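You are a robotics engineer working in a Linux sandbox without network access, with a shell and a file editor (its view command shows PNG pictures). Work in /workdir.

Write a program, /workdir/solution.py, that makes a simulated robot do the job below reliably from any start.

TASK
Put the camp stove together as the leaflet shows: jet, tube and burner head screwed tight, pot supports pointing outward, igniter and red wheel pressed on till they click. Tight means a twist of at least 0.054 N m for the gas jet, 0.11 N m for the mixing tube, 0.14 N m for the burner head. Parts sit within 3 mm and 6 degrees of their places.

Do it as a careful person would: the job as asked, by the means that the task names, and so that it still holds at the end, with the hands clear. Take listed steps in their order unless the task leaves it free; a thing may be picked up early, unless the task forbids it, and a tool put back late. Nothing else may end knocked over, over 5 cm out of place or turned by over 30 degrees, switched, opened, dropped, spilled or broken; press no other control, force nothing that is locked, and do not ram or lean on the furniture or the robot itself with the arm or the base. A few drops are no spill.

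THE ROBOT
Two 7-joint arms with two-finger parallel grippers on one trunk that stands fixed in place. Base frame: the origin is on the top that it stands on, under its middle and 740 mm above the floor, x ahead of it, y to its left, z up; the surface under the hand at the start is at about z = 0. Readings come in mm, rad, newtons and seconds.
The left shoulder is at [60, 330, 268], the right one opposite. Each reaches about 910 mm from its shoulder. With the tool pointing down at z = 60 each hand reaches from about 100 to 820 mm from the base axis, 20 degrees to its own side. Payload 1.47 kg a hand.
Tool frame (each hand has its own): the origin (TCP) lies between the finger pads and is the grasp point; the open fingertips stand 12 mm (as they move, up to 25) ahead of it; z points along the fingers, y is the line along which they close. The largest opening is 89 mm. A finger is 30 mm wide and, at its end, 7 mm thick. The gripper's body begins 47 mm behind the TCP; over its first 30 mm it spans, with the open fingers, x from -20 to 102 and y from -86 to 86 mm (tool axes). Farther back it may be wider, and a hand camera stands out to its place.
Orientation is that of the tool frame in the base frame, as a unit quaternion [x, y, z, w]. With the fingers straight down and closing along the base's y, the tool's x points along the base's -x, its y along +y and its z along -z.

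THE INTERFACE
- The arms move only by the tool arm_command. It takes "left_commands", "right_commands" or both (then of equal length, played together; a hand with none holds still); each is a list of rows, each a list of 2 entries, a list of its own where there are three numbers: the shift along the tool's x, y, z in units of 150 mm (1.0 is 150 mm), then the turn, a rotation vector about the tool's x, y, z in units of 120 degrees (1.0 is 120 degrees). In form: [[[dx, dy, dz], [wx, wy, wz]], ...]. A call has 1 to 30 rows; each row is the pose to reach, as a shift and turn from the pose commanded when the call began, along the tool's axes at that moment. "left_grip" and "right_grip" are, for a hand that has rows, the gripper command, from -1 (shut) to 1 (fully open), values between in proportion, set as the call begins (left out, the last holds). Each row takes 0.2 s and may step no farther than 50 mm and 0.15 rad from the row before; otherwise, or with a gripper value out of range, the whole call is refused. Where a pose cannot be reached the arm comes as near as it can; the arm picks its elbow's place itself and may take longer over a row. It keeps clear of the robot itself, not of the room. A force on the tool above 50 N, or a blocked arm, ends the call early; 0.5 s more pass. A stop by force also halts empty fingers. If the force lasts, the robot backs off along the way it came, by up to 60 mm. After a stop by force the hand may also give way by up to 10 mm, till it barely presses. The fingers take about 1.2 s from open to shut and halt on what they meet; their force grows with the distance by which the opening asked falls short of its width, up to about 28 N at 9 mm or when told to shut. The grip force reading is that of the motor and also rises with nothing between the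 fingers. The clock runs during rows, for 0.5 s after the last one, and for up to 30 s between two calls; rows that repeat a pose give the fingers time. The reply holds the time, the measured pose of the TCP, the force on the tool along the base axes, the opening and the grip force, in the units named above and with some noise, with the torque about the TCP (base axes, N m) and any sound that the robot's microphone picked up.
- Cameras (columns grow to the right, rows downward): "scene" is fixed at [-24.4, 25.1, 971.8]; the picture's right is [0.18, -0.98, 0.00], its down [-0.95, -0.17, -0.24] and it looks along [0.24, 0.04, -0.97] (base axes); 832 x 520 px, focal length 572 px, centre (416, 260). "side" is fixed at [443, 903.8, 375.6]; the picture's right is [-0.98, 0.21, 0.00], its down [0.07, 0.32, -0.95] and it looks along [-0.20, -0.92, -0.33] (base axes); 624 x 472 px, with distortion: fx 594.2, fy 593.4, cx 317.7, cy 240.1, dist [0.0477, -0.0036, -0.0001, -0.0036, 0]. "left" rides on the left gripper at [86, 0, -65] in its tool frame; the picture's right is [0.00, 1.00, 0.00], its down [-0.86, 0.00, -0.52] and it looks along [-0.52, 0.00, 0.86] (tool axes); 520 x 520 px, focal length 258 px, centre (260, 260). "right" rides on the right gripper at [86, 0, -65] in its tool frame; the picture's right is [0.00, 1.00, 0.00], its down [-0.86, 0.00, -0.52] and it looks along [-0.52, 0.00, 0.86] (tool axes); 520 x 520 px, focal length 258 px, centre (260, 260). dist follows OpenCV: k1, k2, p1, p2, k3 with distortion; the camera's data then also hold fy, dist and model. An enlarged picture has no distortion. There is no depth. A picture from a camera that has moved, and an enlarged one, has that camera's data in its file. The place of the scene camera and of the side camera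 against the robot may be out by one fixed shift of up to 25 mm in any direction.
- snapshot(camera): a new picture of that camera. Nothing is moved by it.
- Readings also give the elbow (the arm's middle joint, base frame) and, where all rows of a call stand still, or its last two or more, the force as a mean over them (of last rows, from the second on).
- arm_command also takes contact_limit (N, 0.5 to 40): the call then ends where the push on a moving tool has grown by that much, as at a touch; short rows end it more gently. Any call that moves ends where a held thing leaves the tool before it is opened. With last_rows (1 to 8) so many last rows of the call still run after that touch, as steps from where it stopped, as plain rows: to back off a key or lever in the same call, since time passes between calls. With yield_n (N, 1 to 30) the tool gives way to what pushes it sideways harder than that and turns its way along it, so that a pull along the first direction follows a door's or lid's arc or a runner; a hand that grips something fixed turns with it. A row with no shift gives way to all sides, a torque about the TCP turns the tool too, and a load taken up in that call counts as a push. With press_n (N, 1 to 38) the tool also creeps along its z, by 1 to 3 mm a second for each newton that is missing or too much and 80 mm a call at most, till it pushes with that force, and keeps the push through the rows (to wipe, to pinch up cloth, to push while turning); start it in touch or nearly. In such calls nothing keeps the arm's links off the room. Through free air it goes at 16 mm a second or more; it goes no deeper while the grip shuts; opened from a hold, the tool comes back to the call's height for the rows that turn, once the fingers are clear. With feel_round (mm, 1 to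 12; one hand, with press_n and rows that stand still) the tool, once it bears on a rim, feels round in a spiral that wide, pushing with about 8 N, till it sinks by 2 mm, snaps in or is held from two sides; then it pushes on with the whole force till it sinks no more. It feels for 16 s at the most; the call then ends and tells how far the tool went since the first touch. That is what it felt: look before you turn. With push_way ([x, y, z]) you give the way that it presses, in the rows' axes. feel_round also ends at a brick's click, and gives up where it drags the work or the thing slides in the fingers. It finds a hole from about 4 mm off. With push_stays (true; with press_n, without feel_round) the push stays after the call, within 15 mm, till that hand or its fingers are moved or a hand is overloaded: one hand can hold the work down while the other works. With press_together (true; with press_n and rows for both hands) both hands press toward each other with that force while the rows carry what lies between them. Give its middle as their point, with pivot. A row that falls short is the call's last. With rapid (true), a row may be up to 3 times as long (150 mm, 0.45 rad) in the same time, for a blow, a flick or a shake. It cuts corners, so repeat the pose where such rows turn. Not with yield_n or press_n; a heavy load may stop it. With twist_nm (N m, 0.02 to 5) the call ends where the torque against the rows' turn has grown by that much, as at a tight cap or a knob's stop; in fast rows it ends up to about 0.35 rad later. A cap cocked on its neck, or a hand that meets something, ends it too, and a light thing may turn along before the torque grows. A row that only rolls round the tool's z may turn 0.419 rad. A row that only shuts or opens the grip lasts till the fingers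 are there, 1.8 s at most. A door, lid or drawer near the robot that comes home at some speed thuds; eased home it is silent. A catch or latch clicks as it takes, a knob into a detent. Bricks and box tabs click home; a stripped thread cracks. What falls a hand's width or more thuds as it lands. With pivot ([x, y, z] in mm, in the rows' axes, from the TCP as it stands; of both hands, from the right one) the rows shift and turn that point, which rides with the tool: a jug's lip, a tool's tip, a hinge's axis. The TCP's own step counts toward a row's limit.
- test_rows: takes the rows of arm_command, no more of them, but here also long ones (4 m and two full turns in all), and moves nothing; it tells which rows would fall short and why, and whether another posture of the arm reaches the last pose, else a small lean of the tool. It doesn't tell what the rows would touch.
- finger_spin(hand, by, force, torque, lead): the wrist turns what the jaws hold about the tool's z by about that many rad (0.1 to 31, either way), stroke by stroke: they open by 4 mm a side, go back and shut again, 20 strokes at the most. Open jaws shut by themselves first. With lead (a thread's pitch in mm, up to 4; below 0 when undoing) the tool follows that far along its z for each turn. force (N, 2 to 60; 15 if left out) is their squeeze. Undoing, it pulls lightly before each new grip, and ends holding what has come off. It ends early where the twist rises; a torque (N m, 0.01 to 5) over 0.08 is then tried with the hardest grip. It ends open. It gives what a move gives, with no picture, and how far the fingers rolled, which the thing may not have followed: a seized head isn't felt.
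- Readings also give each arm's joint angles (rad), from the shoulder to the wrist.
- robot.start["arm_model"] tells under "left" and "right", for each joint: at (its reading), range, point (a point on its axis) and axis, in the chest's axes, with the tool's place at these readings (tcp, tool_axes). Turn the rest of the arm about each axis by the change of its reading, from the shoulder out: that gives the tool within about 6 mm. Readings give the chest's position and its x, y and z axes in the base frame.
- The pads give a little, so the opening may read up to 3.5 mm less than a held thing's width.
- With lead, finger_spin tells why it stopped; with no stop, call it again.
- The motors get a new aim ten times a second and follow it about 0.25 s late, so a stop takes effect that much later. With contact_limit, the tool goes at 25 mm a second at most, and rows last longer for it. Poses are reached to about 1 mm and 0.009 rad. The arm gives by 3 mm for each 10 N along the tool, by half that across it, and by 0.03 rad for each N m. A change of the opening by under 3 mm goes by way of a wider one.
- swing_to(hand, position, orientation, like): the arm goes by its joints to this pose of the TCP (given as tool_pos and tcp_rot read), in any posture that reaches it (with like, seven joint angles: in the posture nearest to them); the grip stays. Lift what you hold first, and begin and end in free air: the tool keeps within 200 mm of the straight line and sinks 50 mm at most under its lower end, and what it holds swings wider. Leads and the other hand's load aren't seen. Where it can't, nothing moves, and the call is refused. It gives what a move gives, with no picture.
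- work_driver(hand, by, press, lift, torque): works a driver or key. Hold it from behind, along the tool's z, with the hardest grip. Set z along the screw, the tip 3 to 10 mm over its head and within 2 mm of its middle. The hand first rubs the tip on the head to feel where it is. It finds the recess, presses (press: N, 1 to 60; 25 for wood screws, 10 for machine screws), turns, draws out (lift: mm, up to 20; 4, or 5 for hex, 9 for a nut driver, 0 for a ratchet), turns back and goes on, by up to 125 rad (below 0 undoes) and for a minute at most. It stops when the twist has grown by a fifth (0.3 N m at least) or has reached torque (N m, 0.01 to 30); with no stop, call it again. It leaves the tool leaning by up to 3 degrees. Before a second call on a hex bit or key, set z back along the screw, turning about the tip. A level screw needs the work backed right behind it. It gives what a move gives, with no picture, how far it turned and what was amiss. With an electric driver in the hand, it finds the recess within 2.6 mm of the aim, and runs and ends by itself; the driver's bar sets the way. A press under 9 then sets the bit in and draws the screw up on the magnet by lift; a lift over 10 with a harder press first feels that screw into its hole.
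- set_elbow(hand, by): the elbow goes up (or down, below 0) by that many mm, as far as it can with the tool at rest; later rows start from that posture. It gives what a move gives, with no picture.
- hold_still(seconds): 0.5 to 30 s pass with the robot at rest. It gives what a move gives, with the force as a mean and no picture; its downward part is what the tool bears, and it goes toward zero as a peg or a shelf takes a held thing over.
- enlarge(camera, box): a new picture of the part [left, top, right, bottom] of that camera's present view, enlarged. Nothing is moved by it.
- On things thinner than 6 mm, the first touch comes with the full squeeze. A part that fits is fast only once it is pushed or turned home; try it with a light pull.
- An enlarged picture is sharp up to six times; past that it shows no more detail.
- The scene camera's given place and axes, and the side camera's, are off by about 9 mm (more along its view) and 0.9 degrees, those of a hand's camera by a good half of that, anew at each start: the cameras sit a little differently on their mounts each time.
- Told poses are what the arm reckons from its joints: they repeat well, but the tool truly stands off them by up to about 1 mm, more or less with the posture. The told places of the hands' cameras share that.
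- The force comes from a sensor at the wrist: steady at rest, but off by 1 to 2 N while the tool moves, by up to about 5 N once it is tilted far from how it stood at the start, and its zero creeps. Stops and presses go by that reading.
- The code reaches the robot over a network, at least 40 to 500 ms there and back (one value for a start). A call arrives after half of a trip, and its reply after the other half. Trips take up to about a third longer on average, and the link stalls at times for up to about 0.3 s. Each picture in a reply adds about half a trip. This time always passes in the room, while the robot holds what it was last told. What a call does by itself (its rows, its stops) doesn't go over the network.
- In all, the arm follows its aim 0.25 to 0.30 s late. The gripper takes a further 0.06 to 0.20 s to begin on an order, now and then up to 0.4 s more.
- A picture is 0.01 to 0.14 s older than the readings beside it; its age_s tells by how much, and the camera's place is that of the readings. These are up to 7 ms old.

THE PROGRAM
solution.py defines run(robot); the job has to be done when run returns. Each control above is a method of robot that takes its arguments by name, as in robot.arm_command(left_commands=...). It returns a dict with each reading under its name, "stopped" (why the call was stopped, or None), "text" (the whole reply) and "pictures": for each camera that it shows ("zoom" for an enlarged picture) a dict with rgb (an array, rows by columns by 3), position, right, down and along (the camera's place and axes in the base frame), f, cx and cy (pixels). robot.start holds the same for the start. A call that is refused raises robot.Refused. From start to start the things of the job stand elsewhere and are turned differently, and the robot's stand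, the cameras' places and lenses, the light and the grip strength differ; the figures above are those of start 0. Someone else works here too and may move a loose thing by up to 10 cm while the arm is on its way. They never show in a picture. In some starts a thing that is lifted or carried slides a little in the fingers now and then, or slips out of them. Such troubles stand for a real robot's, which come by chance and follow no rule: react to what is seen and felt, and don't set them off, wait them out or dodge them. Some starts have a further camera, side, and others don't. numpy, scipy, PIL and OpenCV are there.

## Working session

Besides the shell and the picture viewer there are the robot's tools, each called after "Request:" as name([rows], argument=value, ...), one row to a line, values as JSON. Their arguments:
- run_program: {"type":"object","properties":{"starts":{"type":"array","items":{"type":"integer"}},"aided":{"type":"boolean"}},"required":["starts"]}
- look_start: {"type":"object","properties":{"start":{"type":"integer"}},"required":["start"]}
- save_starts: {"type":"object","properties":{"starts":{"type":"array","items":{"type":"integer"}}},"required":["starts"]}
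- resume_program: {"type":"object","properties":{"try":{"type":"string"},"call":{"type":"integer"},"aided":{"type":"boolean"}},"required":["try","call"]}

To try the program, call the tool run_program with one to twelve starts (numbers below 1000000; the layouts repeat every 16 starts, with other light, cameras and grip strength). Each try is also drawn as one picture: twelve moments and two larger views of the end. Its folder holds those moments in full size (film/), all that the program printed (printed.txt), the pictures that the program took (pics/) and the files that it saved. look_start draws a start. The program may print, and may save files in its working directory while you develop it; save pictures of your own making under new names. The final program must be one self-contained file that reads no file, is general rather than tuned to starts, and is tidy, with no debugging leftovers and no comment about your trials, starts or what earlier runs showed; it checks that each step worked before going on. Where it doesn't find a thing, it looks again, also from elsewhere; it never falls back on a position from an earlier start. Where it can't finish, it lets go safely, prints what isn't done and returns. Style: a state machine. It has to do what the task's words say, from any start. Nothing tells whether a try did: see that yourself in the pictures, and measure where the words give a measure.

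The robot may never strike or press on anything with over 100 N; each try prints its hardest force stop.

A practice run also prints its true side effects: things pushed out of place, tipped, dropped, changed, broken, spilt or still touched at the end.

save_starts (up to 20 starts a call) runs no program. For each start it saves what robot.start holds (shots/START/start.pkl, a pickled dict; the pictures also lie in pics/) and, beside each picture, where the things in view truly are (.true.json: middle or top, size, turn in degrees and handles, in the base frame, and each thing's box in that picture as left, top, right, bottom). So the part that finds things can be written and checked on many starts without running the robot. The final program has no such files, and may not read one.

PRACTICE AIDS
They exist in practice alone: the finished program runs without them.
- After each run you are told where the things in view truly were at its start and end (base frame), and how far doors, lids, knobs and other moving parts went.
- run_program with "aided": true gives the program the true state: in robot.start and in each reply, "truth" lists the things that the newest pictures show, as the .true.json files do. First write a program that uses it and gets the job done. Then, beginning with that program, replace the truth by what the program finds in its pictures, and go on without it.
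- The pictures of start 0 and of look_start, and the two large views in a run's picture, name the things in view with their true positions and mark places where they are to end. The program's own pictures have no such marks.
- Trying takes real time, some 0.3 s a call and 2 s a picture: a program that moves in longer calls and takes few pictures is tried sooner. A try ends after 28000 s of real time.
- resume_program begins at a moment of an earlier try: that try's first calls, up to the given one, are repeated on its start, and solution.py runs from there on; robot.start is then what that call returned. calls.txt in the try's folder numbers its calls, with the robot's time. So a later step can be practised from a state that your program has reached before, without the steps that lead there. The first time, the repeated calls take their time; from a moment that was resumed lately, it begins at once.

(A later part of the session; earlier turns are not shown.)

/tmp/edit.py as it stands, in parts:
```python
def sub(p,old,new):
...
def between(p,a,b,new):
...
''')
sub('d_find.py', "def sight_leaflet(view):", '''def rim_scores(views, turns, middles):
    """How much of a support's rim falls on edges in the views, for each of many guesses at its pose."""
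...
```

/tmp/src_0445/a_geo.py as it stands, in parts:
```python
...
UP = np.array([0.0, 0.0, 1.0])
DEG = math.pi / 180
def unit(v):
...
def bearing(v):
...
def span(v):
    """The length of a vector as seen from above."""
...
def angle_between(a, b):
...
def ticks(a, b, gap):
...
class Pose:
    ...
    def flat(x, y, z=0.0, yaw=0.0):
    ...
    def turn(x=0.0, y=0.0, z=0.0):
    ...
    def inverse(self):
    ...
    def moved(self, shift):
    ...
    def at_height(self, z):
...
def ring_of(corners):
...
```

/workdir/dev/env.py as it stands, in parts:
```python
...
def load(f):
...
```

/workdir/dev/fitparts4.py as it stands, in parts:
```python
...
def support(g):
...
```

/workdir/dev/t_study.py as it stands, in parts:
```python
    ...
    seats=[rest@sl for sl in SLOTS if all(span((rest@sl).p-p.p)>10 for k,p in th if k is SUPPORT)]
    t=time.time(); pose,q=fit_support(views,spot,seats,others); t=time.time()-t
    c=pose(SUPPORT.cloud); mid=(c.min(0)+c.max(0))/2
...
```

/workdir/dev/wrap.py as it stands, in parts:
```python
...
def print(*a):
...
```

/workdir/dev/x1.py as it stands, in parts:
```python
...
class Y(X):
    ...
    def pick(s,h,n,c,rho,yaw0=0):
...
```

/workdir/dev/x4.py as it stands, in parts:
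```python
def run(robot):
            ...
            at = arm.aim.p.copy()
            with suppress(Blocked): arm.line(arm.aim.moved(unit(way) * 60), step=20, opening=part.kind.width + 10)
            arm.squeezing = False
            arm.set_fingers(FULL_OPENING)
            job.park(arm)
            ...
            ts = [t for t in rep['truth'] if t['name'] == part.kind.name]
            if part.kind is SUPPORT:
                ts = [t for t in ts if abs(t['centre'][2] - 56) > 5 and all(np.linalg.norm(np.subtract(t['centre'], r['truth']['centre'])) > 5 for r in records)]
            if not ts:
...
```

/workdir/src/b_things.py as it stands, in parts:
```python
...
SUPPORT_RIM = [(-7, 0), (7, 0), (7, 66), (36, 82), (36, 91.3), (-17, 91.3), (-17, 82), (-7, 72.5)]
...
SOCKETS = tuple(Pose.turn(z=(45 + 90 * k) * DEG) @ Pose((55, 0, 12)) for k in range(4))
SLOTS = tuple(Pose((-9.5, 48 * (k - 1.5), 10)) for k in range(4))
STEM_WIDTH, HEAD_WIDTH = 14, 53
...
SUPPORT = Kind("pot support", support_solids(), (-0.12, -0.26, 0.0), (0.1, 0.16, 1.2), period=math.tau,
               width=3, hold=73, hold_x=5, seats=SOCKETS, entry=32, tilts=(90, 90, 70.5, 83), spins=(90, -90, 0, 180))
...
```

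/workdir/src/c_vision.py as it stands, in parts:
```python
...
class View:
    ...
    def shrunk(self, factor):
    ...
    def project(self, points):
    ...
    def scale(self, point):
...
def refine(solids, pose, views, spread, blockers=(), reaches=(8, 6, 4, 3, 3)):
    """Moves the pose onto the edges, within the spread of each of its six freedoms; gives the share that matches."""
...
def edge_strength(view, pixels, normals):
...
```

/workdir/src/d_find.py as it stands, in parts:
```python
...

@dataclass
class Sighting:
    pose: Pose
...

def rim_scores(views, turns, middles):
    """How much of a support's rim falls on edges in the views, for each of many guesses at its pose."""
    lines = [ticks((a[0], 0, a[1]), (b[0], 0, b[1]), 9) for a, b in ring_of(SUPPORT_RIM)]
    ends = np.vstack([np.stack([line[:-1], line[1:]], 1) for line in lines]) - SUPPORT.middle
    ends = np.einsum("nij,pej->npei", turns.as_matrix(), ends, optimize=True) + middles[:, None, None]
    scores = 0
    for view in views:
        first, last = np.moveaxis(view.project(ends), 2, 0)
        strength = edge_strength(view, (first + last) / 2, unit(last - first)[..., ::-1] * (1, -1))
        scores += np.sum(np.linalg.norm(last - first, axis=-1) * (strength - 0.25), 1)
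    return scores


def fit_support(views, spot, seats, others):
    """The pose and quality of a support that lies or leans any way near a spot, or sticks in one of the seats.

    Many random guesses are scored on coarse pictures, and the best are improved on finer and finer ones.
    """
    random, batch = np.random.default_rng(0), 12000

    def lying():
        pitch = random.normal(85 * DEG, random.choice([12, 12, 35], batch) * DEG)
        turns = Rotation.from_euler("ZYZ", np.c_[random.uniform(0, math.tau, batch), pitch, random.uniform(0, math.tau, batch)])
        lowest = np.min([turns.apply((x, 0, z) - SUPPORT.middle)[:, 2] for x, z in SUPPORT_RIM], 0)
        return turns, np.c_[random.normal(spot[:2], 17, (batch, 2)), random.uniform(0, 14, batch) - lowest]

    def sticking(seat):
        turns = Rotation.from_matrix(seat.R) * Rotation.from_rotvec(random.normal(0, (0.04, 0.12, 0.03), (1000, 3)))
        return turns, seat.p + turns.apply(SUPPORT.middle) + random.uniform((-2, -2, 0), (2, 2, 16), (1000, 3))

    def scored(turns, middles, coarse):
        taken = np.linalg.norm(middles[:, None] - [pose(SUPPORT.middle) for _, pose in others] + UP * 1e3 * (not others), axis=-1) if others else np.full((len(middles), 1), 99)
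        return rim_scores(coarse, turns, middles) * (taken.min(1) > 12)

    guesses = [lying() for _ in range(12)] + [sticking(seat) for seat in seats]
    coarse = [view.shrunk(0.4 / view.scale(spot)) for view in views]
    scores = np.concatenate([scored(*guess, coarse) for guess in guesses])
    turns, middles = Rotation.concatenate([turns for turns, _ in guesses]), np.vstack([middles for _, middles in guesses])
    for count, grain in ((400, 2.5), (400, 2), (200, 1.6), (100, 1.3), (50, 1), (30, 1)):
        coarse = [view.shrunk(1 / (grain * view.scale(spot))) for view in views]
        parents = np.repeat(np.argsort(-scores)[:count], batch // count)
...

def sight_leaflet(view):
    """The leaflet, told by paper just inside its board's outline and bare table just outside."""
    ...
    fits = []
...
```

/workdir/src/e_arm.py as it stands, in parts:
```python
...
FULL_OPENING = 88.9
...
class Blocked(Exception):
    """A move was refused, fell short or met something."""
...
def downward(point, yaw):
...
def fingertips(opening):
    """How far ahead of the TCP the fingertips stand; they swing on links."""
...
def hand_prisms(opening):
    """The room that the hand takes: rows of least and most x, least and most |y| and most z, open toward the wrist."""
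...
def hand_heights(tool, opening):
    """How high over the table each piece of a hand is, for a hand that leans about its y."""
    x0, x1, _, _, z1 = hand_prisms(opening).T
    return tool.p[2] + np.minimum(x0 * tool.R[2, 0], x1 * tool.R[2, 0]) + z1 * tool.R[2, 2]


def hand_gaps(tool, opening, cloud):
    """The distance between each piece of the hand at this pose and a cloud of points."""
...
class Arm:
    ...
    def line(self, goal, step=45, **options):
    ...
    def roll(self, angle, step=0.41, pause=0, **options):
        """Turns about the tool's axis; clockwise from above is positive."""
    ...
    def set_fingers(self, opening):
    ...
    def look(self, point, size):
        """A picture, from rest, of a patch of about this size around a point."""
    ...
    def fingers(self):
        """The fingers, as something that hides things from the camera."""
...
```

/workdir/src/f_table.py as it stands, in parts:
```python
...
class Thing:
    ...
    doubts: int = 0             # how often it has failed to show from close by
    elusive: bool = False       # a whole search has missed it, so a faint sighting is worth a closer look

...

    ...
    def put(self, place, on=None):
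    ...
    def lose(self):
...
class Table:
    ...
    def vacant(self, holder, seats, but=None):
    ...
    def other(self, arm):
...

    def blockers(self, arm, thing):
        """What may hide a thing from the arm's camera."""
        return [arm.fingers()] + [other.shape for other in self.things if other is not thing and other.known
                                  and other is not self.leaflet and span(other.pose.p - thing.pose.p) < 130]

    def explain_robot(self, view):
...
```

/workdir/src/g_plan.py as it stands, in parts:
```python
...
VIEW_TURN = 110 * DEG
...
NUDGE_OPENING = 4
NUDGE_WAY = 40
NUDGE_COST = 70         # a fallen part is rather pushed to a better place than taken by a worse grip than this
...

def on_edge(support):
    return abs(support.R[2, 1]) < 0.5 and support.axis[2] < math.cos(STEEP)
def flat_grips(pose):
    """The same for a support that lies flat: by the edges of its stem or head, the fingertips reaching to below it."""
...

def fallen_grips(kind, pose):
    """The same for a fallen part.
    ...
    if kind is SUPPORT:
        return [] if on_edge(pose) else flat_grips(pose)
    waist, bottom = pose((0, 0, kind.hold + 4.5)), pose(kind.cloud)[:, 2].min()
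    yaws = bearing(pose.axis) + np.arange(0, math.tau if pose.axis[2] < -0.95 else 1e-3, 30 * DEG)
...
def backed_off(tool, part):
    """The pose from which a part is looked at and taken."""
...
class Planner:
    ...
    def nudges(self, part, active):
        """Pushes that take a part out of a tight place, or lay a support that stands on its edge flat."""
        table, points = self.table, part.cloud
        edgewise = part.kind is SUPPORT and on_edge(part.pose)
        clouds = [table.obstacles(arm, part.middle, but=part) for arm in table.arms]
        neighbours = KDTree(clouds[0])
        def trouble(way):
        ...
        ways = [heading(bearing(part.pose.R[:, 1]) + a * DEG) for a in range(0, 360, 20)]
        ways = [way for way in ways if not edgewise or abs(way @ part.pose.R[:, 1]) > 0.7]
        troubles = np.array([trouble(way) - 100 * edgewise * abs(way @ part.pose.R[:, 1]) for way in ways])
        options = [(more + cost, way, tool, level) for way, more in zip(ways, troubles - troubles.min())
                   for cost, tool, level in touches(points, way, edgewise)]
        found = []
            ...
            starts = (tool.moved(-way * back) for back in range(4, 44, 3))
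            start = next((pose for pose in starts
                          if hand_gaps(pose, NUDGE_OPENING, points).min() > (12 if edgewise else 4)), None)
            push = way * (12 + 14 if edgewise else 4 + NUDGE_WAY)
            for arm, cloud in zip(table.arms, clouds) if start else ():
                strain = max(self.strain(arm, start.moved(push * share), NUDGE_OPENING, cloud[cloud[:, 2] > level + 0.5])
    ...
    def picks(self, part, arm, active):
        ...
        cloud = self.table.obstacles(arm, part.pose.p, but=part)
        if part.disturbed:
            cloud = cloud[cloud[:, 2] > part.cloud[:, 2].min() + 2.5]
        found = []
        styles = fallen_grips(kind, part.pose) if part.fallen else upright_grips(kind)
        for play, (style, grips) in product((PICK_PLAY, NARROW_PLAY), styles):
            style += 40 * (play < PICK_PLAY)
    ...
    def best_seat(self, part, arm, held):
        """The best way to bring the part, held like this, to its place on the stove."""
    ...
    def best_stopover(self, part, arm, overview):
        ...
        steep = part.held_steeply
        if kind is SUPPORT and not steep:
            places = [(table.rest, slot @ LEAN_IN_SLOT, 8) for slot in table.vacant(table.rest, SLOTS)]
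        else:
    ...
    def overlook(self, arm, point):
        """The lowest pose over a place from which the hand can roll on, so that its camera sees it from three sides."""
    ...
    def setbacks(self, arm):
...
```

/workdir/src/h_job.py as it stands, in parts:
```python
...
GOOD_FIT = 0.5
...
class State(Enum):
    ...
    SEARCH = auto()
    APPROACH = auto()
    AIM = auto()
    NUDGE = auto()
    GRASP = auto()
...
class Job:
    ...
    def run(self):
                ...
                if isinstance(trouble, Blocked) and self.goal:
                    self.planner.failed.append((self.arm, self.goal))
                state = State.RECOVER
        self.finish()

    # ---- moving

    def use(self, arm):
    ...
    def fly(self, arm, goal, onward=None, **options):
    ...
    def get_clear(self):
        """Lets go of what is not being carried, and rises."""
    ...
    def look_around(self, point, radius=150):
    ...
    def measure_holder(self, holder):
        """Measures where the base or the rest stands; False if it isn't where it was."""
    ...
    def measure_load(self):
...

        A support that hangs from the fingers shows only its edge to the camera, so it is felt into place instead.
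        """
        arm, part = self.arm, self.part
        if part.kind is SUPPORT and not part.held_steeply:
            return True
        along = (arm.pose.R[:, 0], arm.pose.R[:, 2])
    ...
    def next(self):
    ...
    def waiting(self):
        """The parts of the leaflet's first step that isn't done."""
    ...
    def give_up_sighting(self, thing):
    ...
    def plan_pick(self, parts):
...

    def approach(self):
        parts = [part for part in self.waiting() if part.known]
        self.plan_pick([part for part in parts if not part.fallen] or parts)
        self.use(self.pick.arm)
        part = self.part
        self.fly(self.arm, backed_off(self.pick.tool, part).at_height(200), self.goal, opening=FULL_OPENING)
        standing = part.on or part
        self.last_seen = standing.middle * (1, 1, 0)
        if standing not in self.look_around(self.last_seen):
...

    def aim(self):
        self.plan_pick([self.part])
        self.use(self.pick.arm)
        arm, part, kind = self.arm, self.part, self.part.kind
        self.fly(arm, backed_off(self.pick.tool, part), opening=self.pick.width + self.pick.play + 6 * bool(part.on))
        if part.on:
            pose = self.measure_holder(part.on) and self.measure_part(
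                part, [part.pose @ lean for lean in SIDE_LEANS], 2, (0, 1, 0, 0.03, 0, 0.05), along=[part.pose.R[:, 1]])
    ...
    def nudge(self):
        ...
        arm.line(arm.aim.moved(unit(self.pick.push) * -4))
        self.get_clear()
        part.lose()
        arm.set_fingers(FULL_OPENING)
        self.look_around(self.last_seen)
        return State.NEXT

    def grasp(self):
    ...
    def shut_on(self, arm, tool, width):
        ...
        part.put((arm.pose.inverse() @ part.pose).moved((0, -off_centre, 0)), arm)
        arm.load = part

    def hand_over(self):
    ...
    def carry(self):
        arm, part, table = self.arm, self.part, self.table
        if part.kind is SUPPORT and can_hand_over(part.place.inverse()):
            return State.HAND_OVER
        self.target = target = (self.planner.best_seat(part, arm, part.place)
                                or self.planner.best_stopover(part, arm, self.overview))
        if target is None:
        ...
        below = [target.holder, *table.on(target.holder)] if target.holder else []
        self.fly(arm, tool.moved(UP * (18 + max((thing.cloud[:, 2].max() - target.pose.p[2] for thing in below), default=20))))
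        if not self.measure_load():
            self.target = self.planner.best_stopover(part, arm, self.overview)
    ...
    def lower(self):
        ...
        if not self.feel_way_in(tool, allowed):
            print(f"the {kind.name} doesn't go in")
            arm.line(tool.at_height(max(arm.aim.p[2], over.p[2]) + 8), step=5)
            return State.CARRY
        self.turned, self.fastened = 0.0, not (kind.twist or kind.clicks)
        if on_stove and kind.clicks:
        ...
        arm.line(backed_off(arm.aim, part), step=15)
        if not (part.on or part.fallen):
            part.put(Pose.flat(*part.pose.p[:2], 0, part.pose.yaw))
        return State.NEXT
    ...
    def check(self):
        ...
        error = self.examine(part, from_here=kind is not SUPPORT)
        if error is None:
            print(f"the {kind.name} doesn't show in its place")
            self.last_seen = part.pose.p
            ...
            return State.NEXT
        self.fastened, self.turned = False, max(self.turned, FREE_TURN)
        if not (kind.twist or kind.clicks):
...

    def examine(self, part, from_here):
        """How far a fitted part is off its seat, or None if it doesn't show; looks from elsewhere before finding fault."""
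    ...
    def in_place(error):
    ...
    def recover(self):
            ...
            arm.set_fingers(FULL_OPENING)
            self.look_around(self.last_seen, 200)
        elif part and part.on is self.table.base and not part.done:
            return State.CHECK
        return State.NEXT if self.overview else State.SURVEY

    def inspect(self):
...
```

View /tmp/m.png

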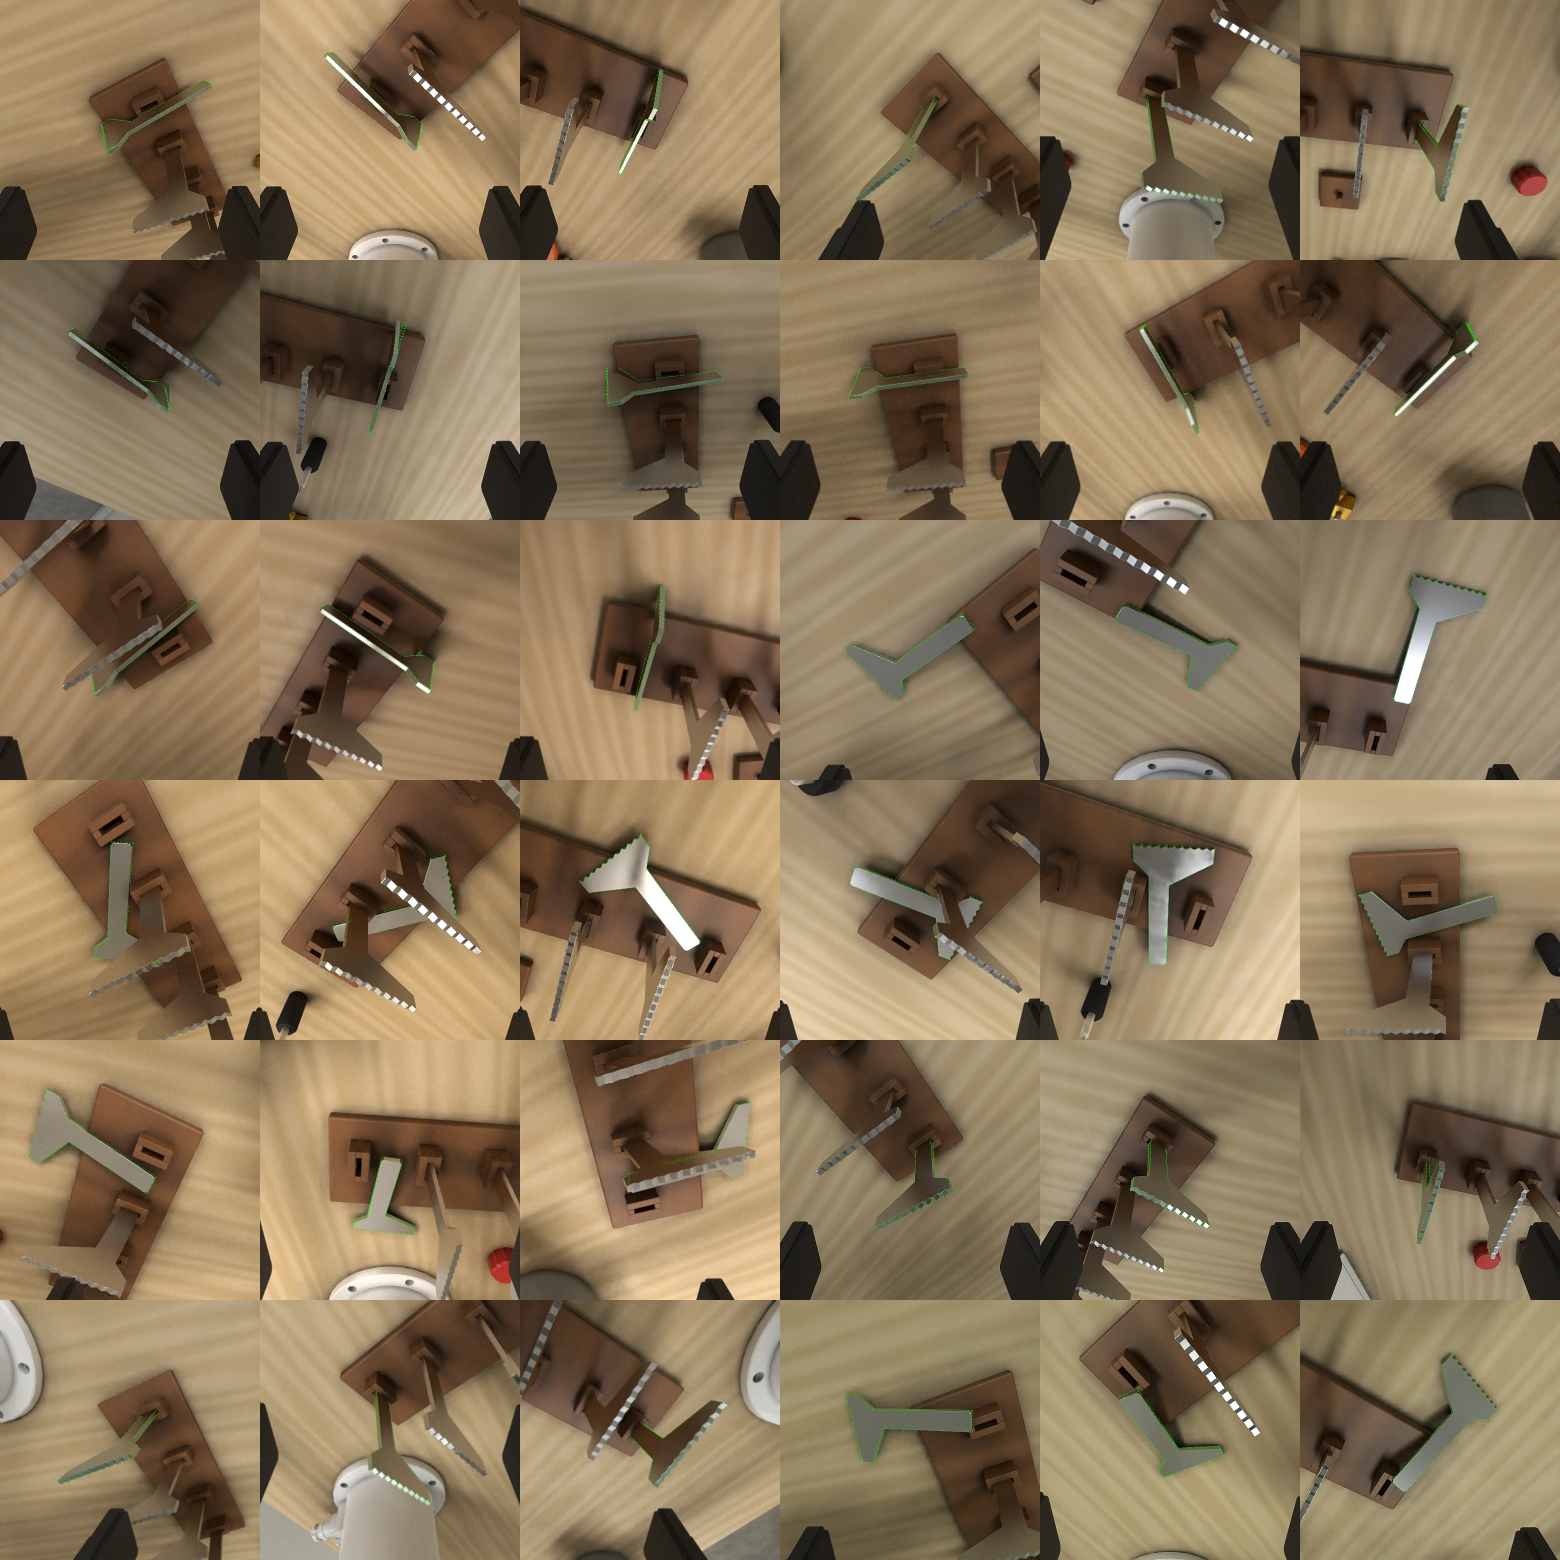

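```bash
cd /workdir; export OMP_NUM_THREADS=1 OPENBLAS_NUM_THREADS=1; cat /tmp/e.py - > /tmp/edit.py <<'EOF'
between('d_find.py', "def rim_scores(", "def sight_leaflet(view):", '''def rim_scores(views, turns, middles):
    """How much of a support's rim falls on edges in the views, for each of many guesses at its pose."""
    lines = [ticks((a[0], 0, a[1]), (b[0], 0, b[1]), 9) for a, b in ring_of(SUPPORT_RIM)]
    ends = np.vstack([np.stack([line[:-1], line[1:]], 1) for line in lines]) - SUPPORT.middle
    ends = np.einsum("nij,pej->npei", turns.as_matrix(), ends, optimize=True) + middles[:, None, None]
    scores = 0
    for view in views:
        first, last = np.moveaxis(view.project(ends), 2, 0)
        strength = edge_strength(view, (first + last) / 2, unit(last - first)[..., ::-1] * (1, -1))
        scores += np.sum(np.linalg.norm(last - first, axis=-1) * (strength - 0.25), 1)
    return scores


def support_guesses(random, spot, seats):
    """Batches of turns and middles: of supports that lie or lean near a spot, and that stick in one of the seats."""
    for _ in range(12):
        yaws, spins = random.uniform(0, math.tau, (2, GUESSES))
        tilts = random.normal(85, random.choice([12, 12, 35], GUESSES)) * DEG
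        turns = Rotation.from_euler("ZYZ", np.c_[yaws, tilts, spins])
        lowest = np.min([turns.apply((x, 0, z) - SUPPORT.middle)[:, 2] for x, z in SUPPORT_RIM], 0)
        yield turns, np.c_[random.normal(spot[:2], 18, (GUESSES, 2)), random.uniform(0, 14, GUESSES) - lowest]
    for seat in seats:
        turns = Rotation.from_matrix(seat.R) * Rotation.from_rotvec(random.normal(0, (0.04, 0.12, 0.03), (1000, 3)))
        yield turns, seat.p + turns.apply(SUPPORT.middle) + random.uniform((-2, -2, 0), (2, 2, 16), (1000, 3))


def fit_support(views, spot, seats, others):
    """The pose and quality of a dropped support: of many guesses, the best are improved on finer and finer pictures."""
    def scored(turns, middles, grain):
        scores = rim_scores([view.shrunk(1 / (grain * view.scale(spot))) for view in views], turns, middles)
        for solids, pose in others:
            scores *= (solids is not SUPPORT.solids) | (np.linalg.norm(middles - pose(SUPPORT.middle), axis=1) > 12)
        return scores

    random = np.random.default_rng(0)
    turns, middles = zip(*support_guesses(random, spot, seats))
    scores = np.concatenate([scored(*batch, 2.5) for batch in zip(turns, middles)])
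    turns, middles = Rotation.concatenate(turns), np.vstack(middles)
    for count, grain in ((400, 2.5), (400, 2), (200, 1.6), (100, 1.3), (50, 1), (30, 1)):
        brood = GUESSES // count
        parents = np.repeat(np.argsort(-scores)[:count], brood)
        steps = random.normal(0, grain, (GUESSES, 6)) * np.tile(np.linspace(0, 1.5, brood), count)[:, None]
        turns = turns[parents] * Rotation.from_rotvec(steps[:, 3:] * (0.03, 0.03, 0.08))
        middles = middles[parents] + steps[:, :3]
        scores = scored(turns, middles, grain)
        best = scores.reshape(count, brood).argmax(1) + np.arange(count) * brood
        turns, middles, scores = turns[best], middles[best], scores[best]
    poses = [Pose(middles[k], turns[k].as_matrix()) @ Pose(-SUPPORT.middle) for k in np.argsort(-scores)[:6]]
    fits = [refine(SUPPORT.solids, pose, views, (3, 3, 3, 0.1, 0.1, 0.2), others) for pose in poses]
    return max(fits, key=lambda fit: fit[1])


''')
sub('d_find.py', "@dataclass\nclass Sighting:", "GUESSES = 12000         # that are scored at a time\n\n\n@dataclass\nclass Sighting:")

sub('e_arm.py', '''    """How high over the table each piece of a hand is, for a hand that leans about its y."""
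    x0, x1, _, _, z1 = hand_prisms(opening).T
    return tool.p[2] + np.minimum(x0 * tool.R[2, 0], x1 * tool.R[2, 0]) + z1 * tool.R[2, 2]
''', '''    """How high over the table each piece of a hand is."""
    x0, x1, _, y1, z1 = hand_prisms(opening).T
    x, y, z = tool.R[2]
    return tool.p[2] + np.minimum(x0 * x, x1 * x) - y1 * abs(y) + z1 * z
''')

# ---- grips
between('g_plan.py', "def on_edge(support):", "def fallen_grips(", '''def upper_face(support):
    """The normal of the face that a fallen support turns upward, in its own frame; None if it stands on its edge."""
    return np.array([0, math.copysign(1, support.R[2, 1]), 0]) if abs(support.R[2, 1]) > abs(support.R[2, 0]) else None


def lying_support_grips(pose):
    """The same for a fallen support: by the edges of its stem or head if it lies flat, else by its stem's faces."""
    heights = (16, 8, 24, 0, 32, -5, 40, 48, -9)
    up = upper_face(pose)
    if up is None:
        up = np.array([math.copysign(1, pose.R[2, 0]), 0, 0])
        places = [(0, height, SUPPORT.width, depth) for height in heights for depth in (5, 2, -0.5) if height > -5]
    else:
        places = [(0, height, STEM_WIDTH, 5) for height in heights] + [(9.5, z, HEAD_WIDTH, 5) for z in (87, 95, 79)]
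    styles = []
    for camera_side, (x, height, width, depth), lean in product((-UP, UP), places, (0, -12, 12, -24, 24)):
        tips = Pose((x, 0, height) - up * depth, np.c_[camera_side, np.cross(camera_side, up), -up])
        grip = tips @ Pose.turn(y=lean * DEG) @ Pose((0, 0, -fingertips(width) - 12 * math.tan(abs(lean) * DEG)))
        styles.append((abs(height - 16) / 4 + 2 * (5 - depth) + abs(lean) + 35 * (not can_hand_over(grip)), [grip]))
    return sorted(styles, key=lambda style: style[0])


def touches(points, way):
    """Tools whose shut fingers stand just behind a part that is to be pushed one way, each with its cost and level."""
    offsets = points - points.mean(0)
    for across in (0, -12, 12, -24, 24):
        lane = points[np.abs(offsets @ np.cross(UP, way) - across) < 4]
        if len(lane):
            hit = lane[(lane @ way).argmin()].copy()
            level = points[np.linalg.norm((points - hit)[:, :2], axis=1) < 6, 2].min()
            hit[2] = level + 0.8 if level > 2.5 else -1.5
            for quarter, lean in product(range(4), (0, -14, 14, -28, 28)):
                tool = (downward(hit, bearing(way) + quarter * 90 * DEG) @ Pose.turn(y=lean * DEG)
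                        @ Pose((15 * np.sign(lean), 0, -fingertips(NUDGE_OPENING))))
                if np.sign(lean) * tool.R[:, 0] @ way < 0.5:
                    yield abs(across) / 3 + abs(lean) / 3, tool, max(level, 2)


def can_hand_over(grip):
    """Whether a hand that holds a support like this leaves the other hand room to take it from above."""
    return grip.R[2, 0] < -0.96 and grip.p[2] < 55


''')
sub('g_plan.py', "        return [] if on_edge(pose) else flat_grips(pose)\n", "        return lying_support_grips(pose)\n")
sub('g_plan.py', '''"""Pushes that take a part out of a tight place, or lay a support that stands on its edge flat."""''', '''"""Pushes that take a part out of a tight place."""''')
sub('g_plan.py', "        edgewise = part.kind is SUPPORT and on_edge(part.pose)\n", "")
sub('g_plan.py', '''        ways = [way for way in ways if not edgewise or abs(way @ part.pose.R[:, 1]) > 0.7]
        troubles = np.array([trouble(way) - 100 * edgewise * abs(way @ part.pose.R[:, 1]) for way in ways])
''', '''        troubles = np.array([trouble(way) for way in ways])
''')
sub('g_plan.py', "touches(points, way, edgewise)]", "touches(points, way)]")
sub('g_plan.py', '''            start = next((pose for pose in starts
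                          if hand_gaps(pose, NUDGE_OPENING, points).min() > (12 if edgewise else 4)), None)
            push = way * (12 + 14 if edgewise else 4 + NUDGE_WAY)
''', '''            start = next((pose for pose in starts if hand_gaps(pose, NUDGE_OPENING, points).min() > 4), None)
            push = way * (4 + NUDGE_WAY)
''')
sub('g_plan.py', '''        if part.disturbed:
            cloud = cloud[cloud[:, 2] > part.cloud[:, 2].min() + 2.5]
''', '''        if part.disturbed:
            face = upper_face(part.pose) if kind is SUPPORT and part.fallen else None
            up = UP if face is None else part.pose.R @ face
            cloud = cloud[cloud @ up > (part.cloud @ up).min() + 2.5]
''')
sub('g_plan.py', "        if kind is SUPPORT and not steep:\n", "        if kind is SUPPORT and not steep and not part.setbacks:\n")

# ---- bookkeeping
sub('f_table.py', "    elusive: bool = False ", "    setbacks: int = 0           # how often it has failed to get to its place with the present grip\n    elusive: bool = False ")
sub('f_table.py', '''    def blockers(self, arm, thing):
        """What may hide a thing from the arm's camera."""
        return [arm.fingers()] + [other.shape for other in self.things if other is not thing and other.known
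                                  and other is not self.leaflet and span(other.pose.p - thing.pose.p) < 130]
''', '''    def neighbours(self, thing):
        return [other for other in self.things if other is not thing and other.known
                and other is not self.leaflet and span(other.pose.p - thing.pose.p) < 140]

    def blockers(self, arm, thing):
        """What may hide a thing from the arm's camera."""
        return [arm.fingers()] + [other.shape for other in self.neighbours(thing)]
''')

# ---- states
sub('h_job.py', "    APPROACH = auto()\n", "    APPROACH = auto()\n    STUDY = auto()\n")
sub('h_job.py', '''                    self.planner.failed.append((self.arm, self.goal))
                state = State.RECOVER
''', '''                    self.planner.failed.append((self.arm, self.goal))
                if self.arm.load:
                    self.arm.load.setbacks += 1
                state = State.RECOVER
''')
sub('h_job.py', '''        A support that hangs from the fingers shows only its edge to the camera, so it is felt into place instead.''',
 '''        A support that is held by its faces shows only its edge to the camera, so it is felt into place instead.''')
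sub('h_job.py', "        if part.kind is SUPPORT and not part.held_steeply:\n", "        if part.kind is SUPPORT and abs(part.place.R[1, 1]) > 0.7:\n")
between('h_job.py', "    def approach(self):", "        self.use(self.pick.arm)\n        part = self.part", '''    def approach(self):
        parts = [part for part in self.waiting() if part.known]
        sound = [part for part in parts if not part.disturbed]
        if not sound and parts[0].kind is SUPPORT:
            self.part = parts[0]
            return State.STUDY
        self.plan_pick(sound or parts)
''')
sub('h_job.py', '''    def aim(self):
        self.plan_pick([self.part])
        self.use(self.pick.arm)
        arm, part, kind = self.arm, self.part, self.part.kind
        self.fly(arm, backed_off(self.pick.tool, part), opening=self.pick.width + self.pick.play + 6 * bool(part.on))
        if part.on:
''', '''    def study(self):
        """A dropped support may lie or lean any way and show only its edge, so it is looked at from three sides."""
        part, table, spot = self.part, self.table, self.part.middle
        self.use(min(self.arms, key=lambda arm: abs(span(spot - arm.shoulder) - 380) + 60 * (arm is not self.arm)
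                     + 60 * self.planner.setbacks(arm)))
        arm, views = self.arm, []
        self.last_seen, part.disturbed = spot * (1, 1, 0), True
        self.goal = self.planner.overlook(arm, spot)
        self.fly(arm, self.goal, opening=FULL_OPENING)
        while len(views) < 3:
            if views:
                arm.roll(VIEW_TURN)
            views.append(arm.look(spot, 190))
        seats = [(holder, holder.pose @ seat) for holder, places in ((table.rest, SLOTS), (table.base, SOCKETS))
                 if holder in table.neighbours(part) and self.measure_holder(holder)
                 for seat in table.vacant(holder, places, but=part)]
        pose, quality = fit_support(views, spot, [seat for _, seat in seats],
                                    [other.shape for other in table.neighbours(part)])
        if quality < 0.9 * GOOD_FIT:
            self.give_up_sighting(part)
            return State.NEXT
        part.put(pose)
        for holder, seat in seats:
            if span(seat.p - pose.p) < 9 and not part.fallen:
                part.put(holder.pose.inverse() @ pose, holder)
                if holder is table.base and self.in_place(seat.inverse() @ pose):
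                    return self.tick_off(part)
        hemmed_in = any(other.known and not other.disturbed for other in self.waiting()) and all(
            pick.cost > NUDGE_COST for hand in self.arms for pick in self.planner.picks(part, hand, arm))
        return State.NEXT if hemmed_in else State.AIM

    def aim(self):
        self.plan_pick([self.part])
        self.use(self.pick.arm)
        arm, part, kind = self.arm, self.part, self.part.kind
        self.fly(arm, backed_off(self.pick.tool, part), self.goal,
                 opening=self.pick.width + self.pick.play + 6 * bool(part.on))
        if part.disturbed and kind is SUPPORT:
            return State.NUDGE if self.pick.push else State.GRASP
        if part.on:
''')
sub('h_job.py', '''        self.get_clear()
        part.lose()
        arm.set_fingers(FULL_OPENING)
        self.look_around(self.last_seen)
        return State.NEXT
''', '''        part.lose()
        return State.RECOVER
''')
sub('h_job.py', "        arm.load = part\n", "        arm.load, part.setbacks = part, 0\n")
sub('h_job.py', '''        if part.kind is SUPPORT and can_hand_over(part.place.inverse()):
            return State.HAND_OVER
        self.target = target = (self.planner.best_seat(part, arm, part.place)
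''', '''        hopeful = part.setbacks < 2
        if hopeful and part.kind is SUPPORT and can_hand_over(part.place.inverse()):
            return State.HAND_OVER
        self.target = target = (hopeful and self.planner.best_seat(part, arm, part.place)
''')
sub('h_job.py', '''        self.fly(arm, tool.moved(UP * (18 + max((thing.cloud[:, 2].max() - target.pose.p[2] for thing in below), default=20))))
''', '''        highest = max((thing.cloud[:, 2].max() - target.pose.p[2] for thing in below), default=20)
        self.fly(arm, tool.moved(UP * (highest + 18)), tool)
''')
sub('h_job.py', '''            print(f"the {kind.name} doesn't go in")
            arm.line(tool.at_height(max(arm.aim.p[2], over.p[2]) + 8), step=5)
            return State.CARRY
''', '''            arm.line(tool.at_height(max(arm.aim.p[2], over.p[2]) + 8), step=5)
            raise Blocked(f"the {kind.name} doesn't go in")
''')
sub('h_job.py', '''        if not (part.on or part.fallen):
            part.put(Pose.flat''', '''        if kind is SUPPORT and not part.on:
            self.last_seen = part.middle * (1, 1, 0)
            part.lose()
            return State.RECOVER
        if not (part.on or part.fallen):
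            part.put(Pose.flat''')
between('h_job.py', "        if error is None:\n            print(f\"the {kind.name} doesn't show in its place\")", "        self.fastened, self.turned = False", '''        print(f"the {kind.name} doesn't show in its place" if error is None else
              f"{kind.name}: {error.p[2]:.1f} mm high, {span(error.p):.1f} mm aside, "
              f"leaning by {angle_between(error.axis, UP) / DEG:.1f} degrees")
        if self.in_place(error) and self.fastened:
            return self.tick_off(part)
        if kind is SUPPORT:
            return State.STUDY
        if error is None:
            self.last_seen = part.pose.p
            part.lose()
            return State.NEXT
''')
sub('h_job.py', "    def examine(self, part, from_here):", '''    def tick_off(self, part):
        part.done, self.effort, self.planner.failed, self.table.false_leads = True, 0, [], []
        return State.NEXT

    def examine(self, part, from_here):''')
sub('h_job.py', '''            self.look_around(self.last_seen, 200)
        elif''', '''            self.look_around(self.last_seen, 200)
            if part.kind is SUPPORT and not tried:
                part.place = part.place or Pose(self.last_seen)
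                return State.STUDY
        elif''')
sub('h_job.py', "            if part.kind is SUPPORT and not tried:", "            if part.kind is SUPPORT:")
EOF
python3 /tmp/edit.py; ./build.sh; (python3 dev/t_study.py 37 38 44 32 35 40 & python3 dev/t_study.py 33 43 53 54 60 57; wait) | cut -c1-150; sed -n '/def recover/,/def inspect/p' src/h_job.py
```

```text
2295 solution.py
33 q=0.89 t=6.3 known=True spot-err=[-0.56  0.68 -8.04] mid-err=[ 0.04 -0.22 -1.29] box-err=[ 0.04 -5.14  1.26] pitch=80 ny=0.00 low=17.6
37 q=0.91 t=6.5 known=True spot-err=[ -3.52 -19.05  26.96] mid-err=[-1.18 -0.14 -0.34] box-err=[-1.04 -1.27  8.98] pitch=13 ny=-0.00 low=10.2
43 q=0.84 t=6.2 known=True spot-err=[-1.04  1.31 28.96] mid-err=[-0.08  0.56 -0.59] box-err=[-0.09  0.5  -0.06] pitch=1 ny=-0.00 low=-0.6
38 q=0.84 t=6.4 known=True spot-err=[  3.09 -10.39  25.96] mid-err=[-0.72  0.22 -0.3 ] box-err=[-0.05 -0.48  7.61] pitch=11 ny=-0.00 low=9.8
53 q=0.73 t=6.1 known=True spot-err=[ 1.61 -1.05  5.63] mid-err=[0.17 0.4  0.56] box-err=[ 4.69 -0.16  0.51] pitch=-7 ny=-0.99 low=0.3
44 q=0.89 t=6.4 known=True spot-err=[-3.84 -8.18  4.44] mid-err=[-0.03  0.42 -0.99] box-err=[-0.42 -0.66  8.47] pitch=13 ny=-0.00 low=-0.3
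54 q=0.79 t=6.2 known=True spot-err=[ 0.14 -0.03 -0.02] mid-err=[-1.25  0.24 -0.84] box-err=[ 6.05 -4.07 -0.79] pitch=0 ny=-1.00 low=9.6
32 q=0.69 t=6.4 known=True spot-err=[-0.74 -1.33  2.16] mid-err=[-1.01  0.02 -0.26] box-err=[  1.53 -12.47  -0.27] pitch=-0 ny=1.00 low=10.1
60 q=0.62 t=6.2 known=True spot-err=[-1.59 -2.8  -1.04] mid-err=[ -5.1   44.44 -30.38] box-err=[ -8.46  45.07 -25.52] pitch=13 ny=-0.05 low=-1.0
35 q=0.71 t=6.2 known=True spot-err=[ 2.24 28.11  0.36] mid-err=[-0.3   1.05  0.13] box-err=[-13.87  -0.71  -0.  ] pitch=-15 ny=0.97 low=0.3
57 q=0.76 t=6.3 known=True spot-err=[-0.29  0.55 -3.03] mid-err=[0.1  0.57 0.07] box-err=[-7.88 -0.47 -0.02] pitch=-19 ny=0.95 low=0.0
40 q=0.93 t=6.7 known=True spot-err=[-2.81  0.32 -1.04] mid-err=[-0.45  0.35 -1.17] box-err=[ 0.34 -2.26 -0.07] pitch=84 ny=-0.07 low=9.9
    def recover(self):
        """Gets the hand clear after a trouble, and sees what has become of the part."""
        arm, part = self.arm, self.part
        self.goal = None
        if arm.load and arm.opening < 1:
            self.last_seen = arm.pose.at_height(0).p
            arm.load = None
            part.lose()
        self.get_clear()
        if arm.load:
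            return State.CARRY
        if part and part.place is None:
            arm.set_fingers(FULL_OPENING)
            self.look_around(self.last_seen, 200)
            if part.kind is SUPPORT:
                part.place = part.place or Pose(self.last_seen)
                return State.STUDY
        elif part and part.on is self.table.base and not part.done:
            return State.CHECK
        return State.NEXT if self.overview else State.SURVEY

    def inspect(self):
```

```bash
cd /workdir; export OMP_NUM_THREADS=1 OPENBLAS_NUM_THREADS=1; cat /tmp/e.py - > /tmp/edit.py <<'EOF'
between('d_find.py', "def support_guesses(", "def sight_leaflet(view):", '''def lying_guesses(random, spot):
    """A batch of turns and middles of supports that lie or lean near a spot."""
    yaws, spins = random.uniform(0, math.tau, (2, GUESSES))
    tilts = random.normal(85, random.choice([12, 12, 35], GUESSES)) * DEG
    turns = Rotation.from_euler("ZYZ", np.c_[yaws, tilts, spins])
    lowest = np.min([turns.apply((x, 0, z) - SUPPORT.middle)[:, 2] for x, z in SUPPORT_RIM], 0)
    return turns, np.c_[random.normal(spot[:2], 18, (GUESSES, 2)), random.uniform(0, 14, GUESSES) - lowest]


def sticking_guesses(random, seat):
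    """The same of supports that stick in a slot or a socket, or are jammed in its mouth."""
    turns = Rotation.from_matrix(seat.R) * Rotation.from_rotvec(random.normal(0, (0.04, 0.12, 0.03), (1000, 3)))
    return turns, seat.p + turns.apply(SUPPORT.middle) + random.uniform((-2, -2, 0), (2, 2, 16), (1000, 3))


def fit_support(views, spot, seats, others):
    """The pose and quality of a dropped support: of many guesses, the best are improved on finer and finer pictures."""
    def scored(turns, middles, grain):
        scores = rim_scores([view.shrunk(1 / (grain * view.scale(spot))) for view in views], turns, middles)
        for solids, pose in others:
            scores *= (solids is not SUPPORT.solids) | (np.linalg.norm(middles - pose(SUPPORT.middle), axis=1) > 12)
        return scores

    def improved(batches):
        scores = np.concatenate([scored(*batch, 2.5) for batch in batches])
        turns, middles = Rotation.concatenate([batch[0] for batch in batches]), np.vstack([batch[1] for batch in batches])
        for count, grain in ((400, 2.5), (400, 2), (200, 1.6), (100, 1.3), (50, 1), (30, 1)):
            brood = GUESSES // count
            parents = np.repeat(np.argsort(-scores)[:count], brood)
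            steps = random.normal(0, grain, (GUESSES, 6)) * np.tile(np.linspace(0, 1.5, brood), count)[:, None]
            turns = turns[parents] * Rotation.from_rotvec(steps[:, 3:] * (0.03, 0.03, 0.08))
            middles = middles[parents] + steps[:, :3]
            scores = scored(turns, middles, grain)
            best = scores.reshape(count, brood).argmax(1) + np.arange(count) * brood
            turns, middles, scores = turns[best], middles[best], scores[best]
        poses = [Pose(middles[k], turns[k].as_matrix()) @ Pose(-SUPPORT.middle) for k in np.argsort(-scores)[:6]]
        return [refine(SUPPORT.solids, pose, views, (3, 3, 3, 0.1, 0.1, 0.2), others) for pose in poses]

    random = np.random.default_rng(int(os.environ.get("SEED", 0)))
    fits = improved([sticking_guesses(random, seat) for seat in seats]) if seats else []
    for _ in range(3):
        if all(quality < 0.7 for _, quality in fits):
            fits += improved([lying_guesses(random, spot) for _ in range(12)])
    return max(fits, key=lambda fit: fit[1])


''')
EOF
python3 /tmp/edit.py
sed -i 's|^    t=time.time(); pose,q=fit_support(views,spot,seats,others); t=time.time()-t|    t=time.time(); pose,q=fit_support(views,spot,seats,others); t=time.time()-t\n    if os.environ.get("FP"):\n        pose,q=fit_support(views,spot,[x for x in seats if span(x.p-pose.p)>10],others+[(SUPPORT.solids,pose)])|' dev/t_study.py
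(SEED=1 python3 dev/t_study.py 37 38 44 32 35 40 33 43 53 54 60 57 > /tmp/a.txt & SEED=2 python3 dev/t_study.py 38 37 44 32 35 40 33 43 53 54 60 57 > /tmp/b.txt; wait); cat /tmp/a.txt /tmp/b.txt | sed -E 's/known.*mid-err/mid/; s/box-err=[^]]*\]//'; (FP=1 python3 dev/t_study.py 37 44 32 & FP=1 python3 dev/t_study.py 33 53 60; wait) | sed -E 's/known.*mid-err/mid/; s/box-err=[^]]*\]//';python3 -c "
import cv2,numpy as np;cv2.imwrite('/tmp/m.png',np.hstack([cv2.imread('/tmp/st_37.png'),cv2.imread('/tmp/st_33.png')]))"
```

```text
37 q=0.92 t=10.0 mid=[-1.18 -0.14 -0.33]  pitch=13 ny=-0.00 low=10.2
38 q=0.84 t=15.4 mid=[-0.73  0.22 -0.29]  pitch=11 ny=-0.00 low=9.8
44 q=0.88 t=14.4 mid=[-0.04  0.41 -1.05]  pitch=13 ny=-0.00 low=-0.3
32 q=0.68 t=20.4 mid=[-1.    0.02 -0.27]  pitch=-0 ny=1.00 low=10.1
35 q=0.72 t=8.3 mid=[-0.31  1.1   0.23]  pitch=-15 ny=0.97 low=0.4
40 q=0.93 t=2.2 mid=[-0.44  0.35 -1.17]  pitch=84 ny=-0.07 low=9.9
33 q=0.89 t=2.3 mid=[ 0.04 -0.22 -1.29]  pitch=80 ny=0.00 low=17.6
43 q=0.83 t=8.3 mid=[-0.08  0.54 -0.64]  pitch=1 ny=-0.00 low=-0.6
53 q=0.74 t=8.3 mid=[0.17 0.41 0.55]  pitch=-7 ny=-0.99 low=0.3
54 q=0.79 t=8.2 mid=[-1.25  0.24 -0.85]  pitch=0 ny=-1.00 low=9.6
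60 q=0.93 t=2.1 mid=[-0.14 -0.86 -1.41]  pitch=87 ny=-0.00 low=9.5
57 q=0.76 t=7.9 mid=[0.1  0.57 0.07]  pitch=-19 ny=0.95 low=0.0
38 q=0.83 t=9.8 mid=[-0.73  0.23 -0.27]  pitch=11 ny=-0.00 low=9.8
37 q=0.92 t=8.6 mid=[-1.18 -0.14 -0.34]  pitch=13 ny=0.00 low=10.2
44 q=0.88 t=8.5 mid=[-0.02  0.43 -0.97]  pitch=13 ny=-0.00 low=-0.3
32 q=0.68 t=20.0 mid=[-1.01  0.01 -0.32]  pitch=0 ny=1.00 low=10.1
35 q=0.71 t=20.3 mid=[-0.28  1.2   0.4 ]  pitch=-15 ny=0.97 low=0.5
40 q=0.93 t=2.3 mid=[-0.44  0.34 -1.17]  pitch=84 ny=-0.07 low=9.9
33 q=0.89 t=2.2 mid=[ 0.04 -0.22 -1.29]  pitch=80 ny=0.00 low=17.6
43 q=0.84 t=8.2 mid=[-0.08  0.55 -0.6 ]  pitch=1 ny=-0.00 low=-0.6
53 q=0.74 t=8.4 mid=[0.17 0.41 0.55]  pitch=-7 ny=-0.99 low=0.3
54 q=0.79 t=8.3 mid=[-1.25  0.24 -0.83]  pitch=0 ny=-1.00 low=9.6
60 q=0.93 t=2.2 mid=[-0.12 -0.86 -1.41]  pitch=87 ny=-0.00 low=9.5
57 q=0.76 t=8.2 mid=[0.1  0.57 0.06]  pitch=-19 ny=0.95 low=0.0
33 q=0.40 t=2.8 mid=[ 19.57  47.22 -35.89]  pitch=4 ny=0.19 low=3.7
37 q=0.55 t=8.7 mid=[ -2.51 -12.03   4.22]  pitch=-23 ny=0.19 low=-9.8
53 q=0.52 t=8.4 mid=[19.13  1.92  0.49]  pitch=-7 ny=0.99 low=0.1
44 q=0.42 t=8.1 mid=[ 0.57  1.44 14.36]  pitch=6 ny=0.04 low=9.5
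60 q=0.70 t=2.1 mid=[-14.81  48.25 -29.42]  pitch=0 ny=-0.05 low=0.2
32 q=0.59 t=20.3 mid=[-5.32 48.16 13.61]  pitch=2 ny=-0.02 low=0.3
```

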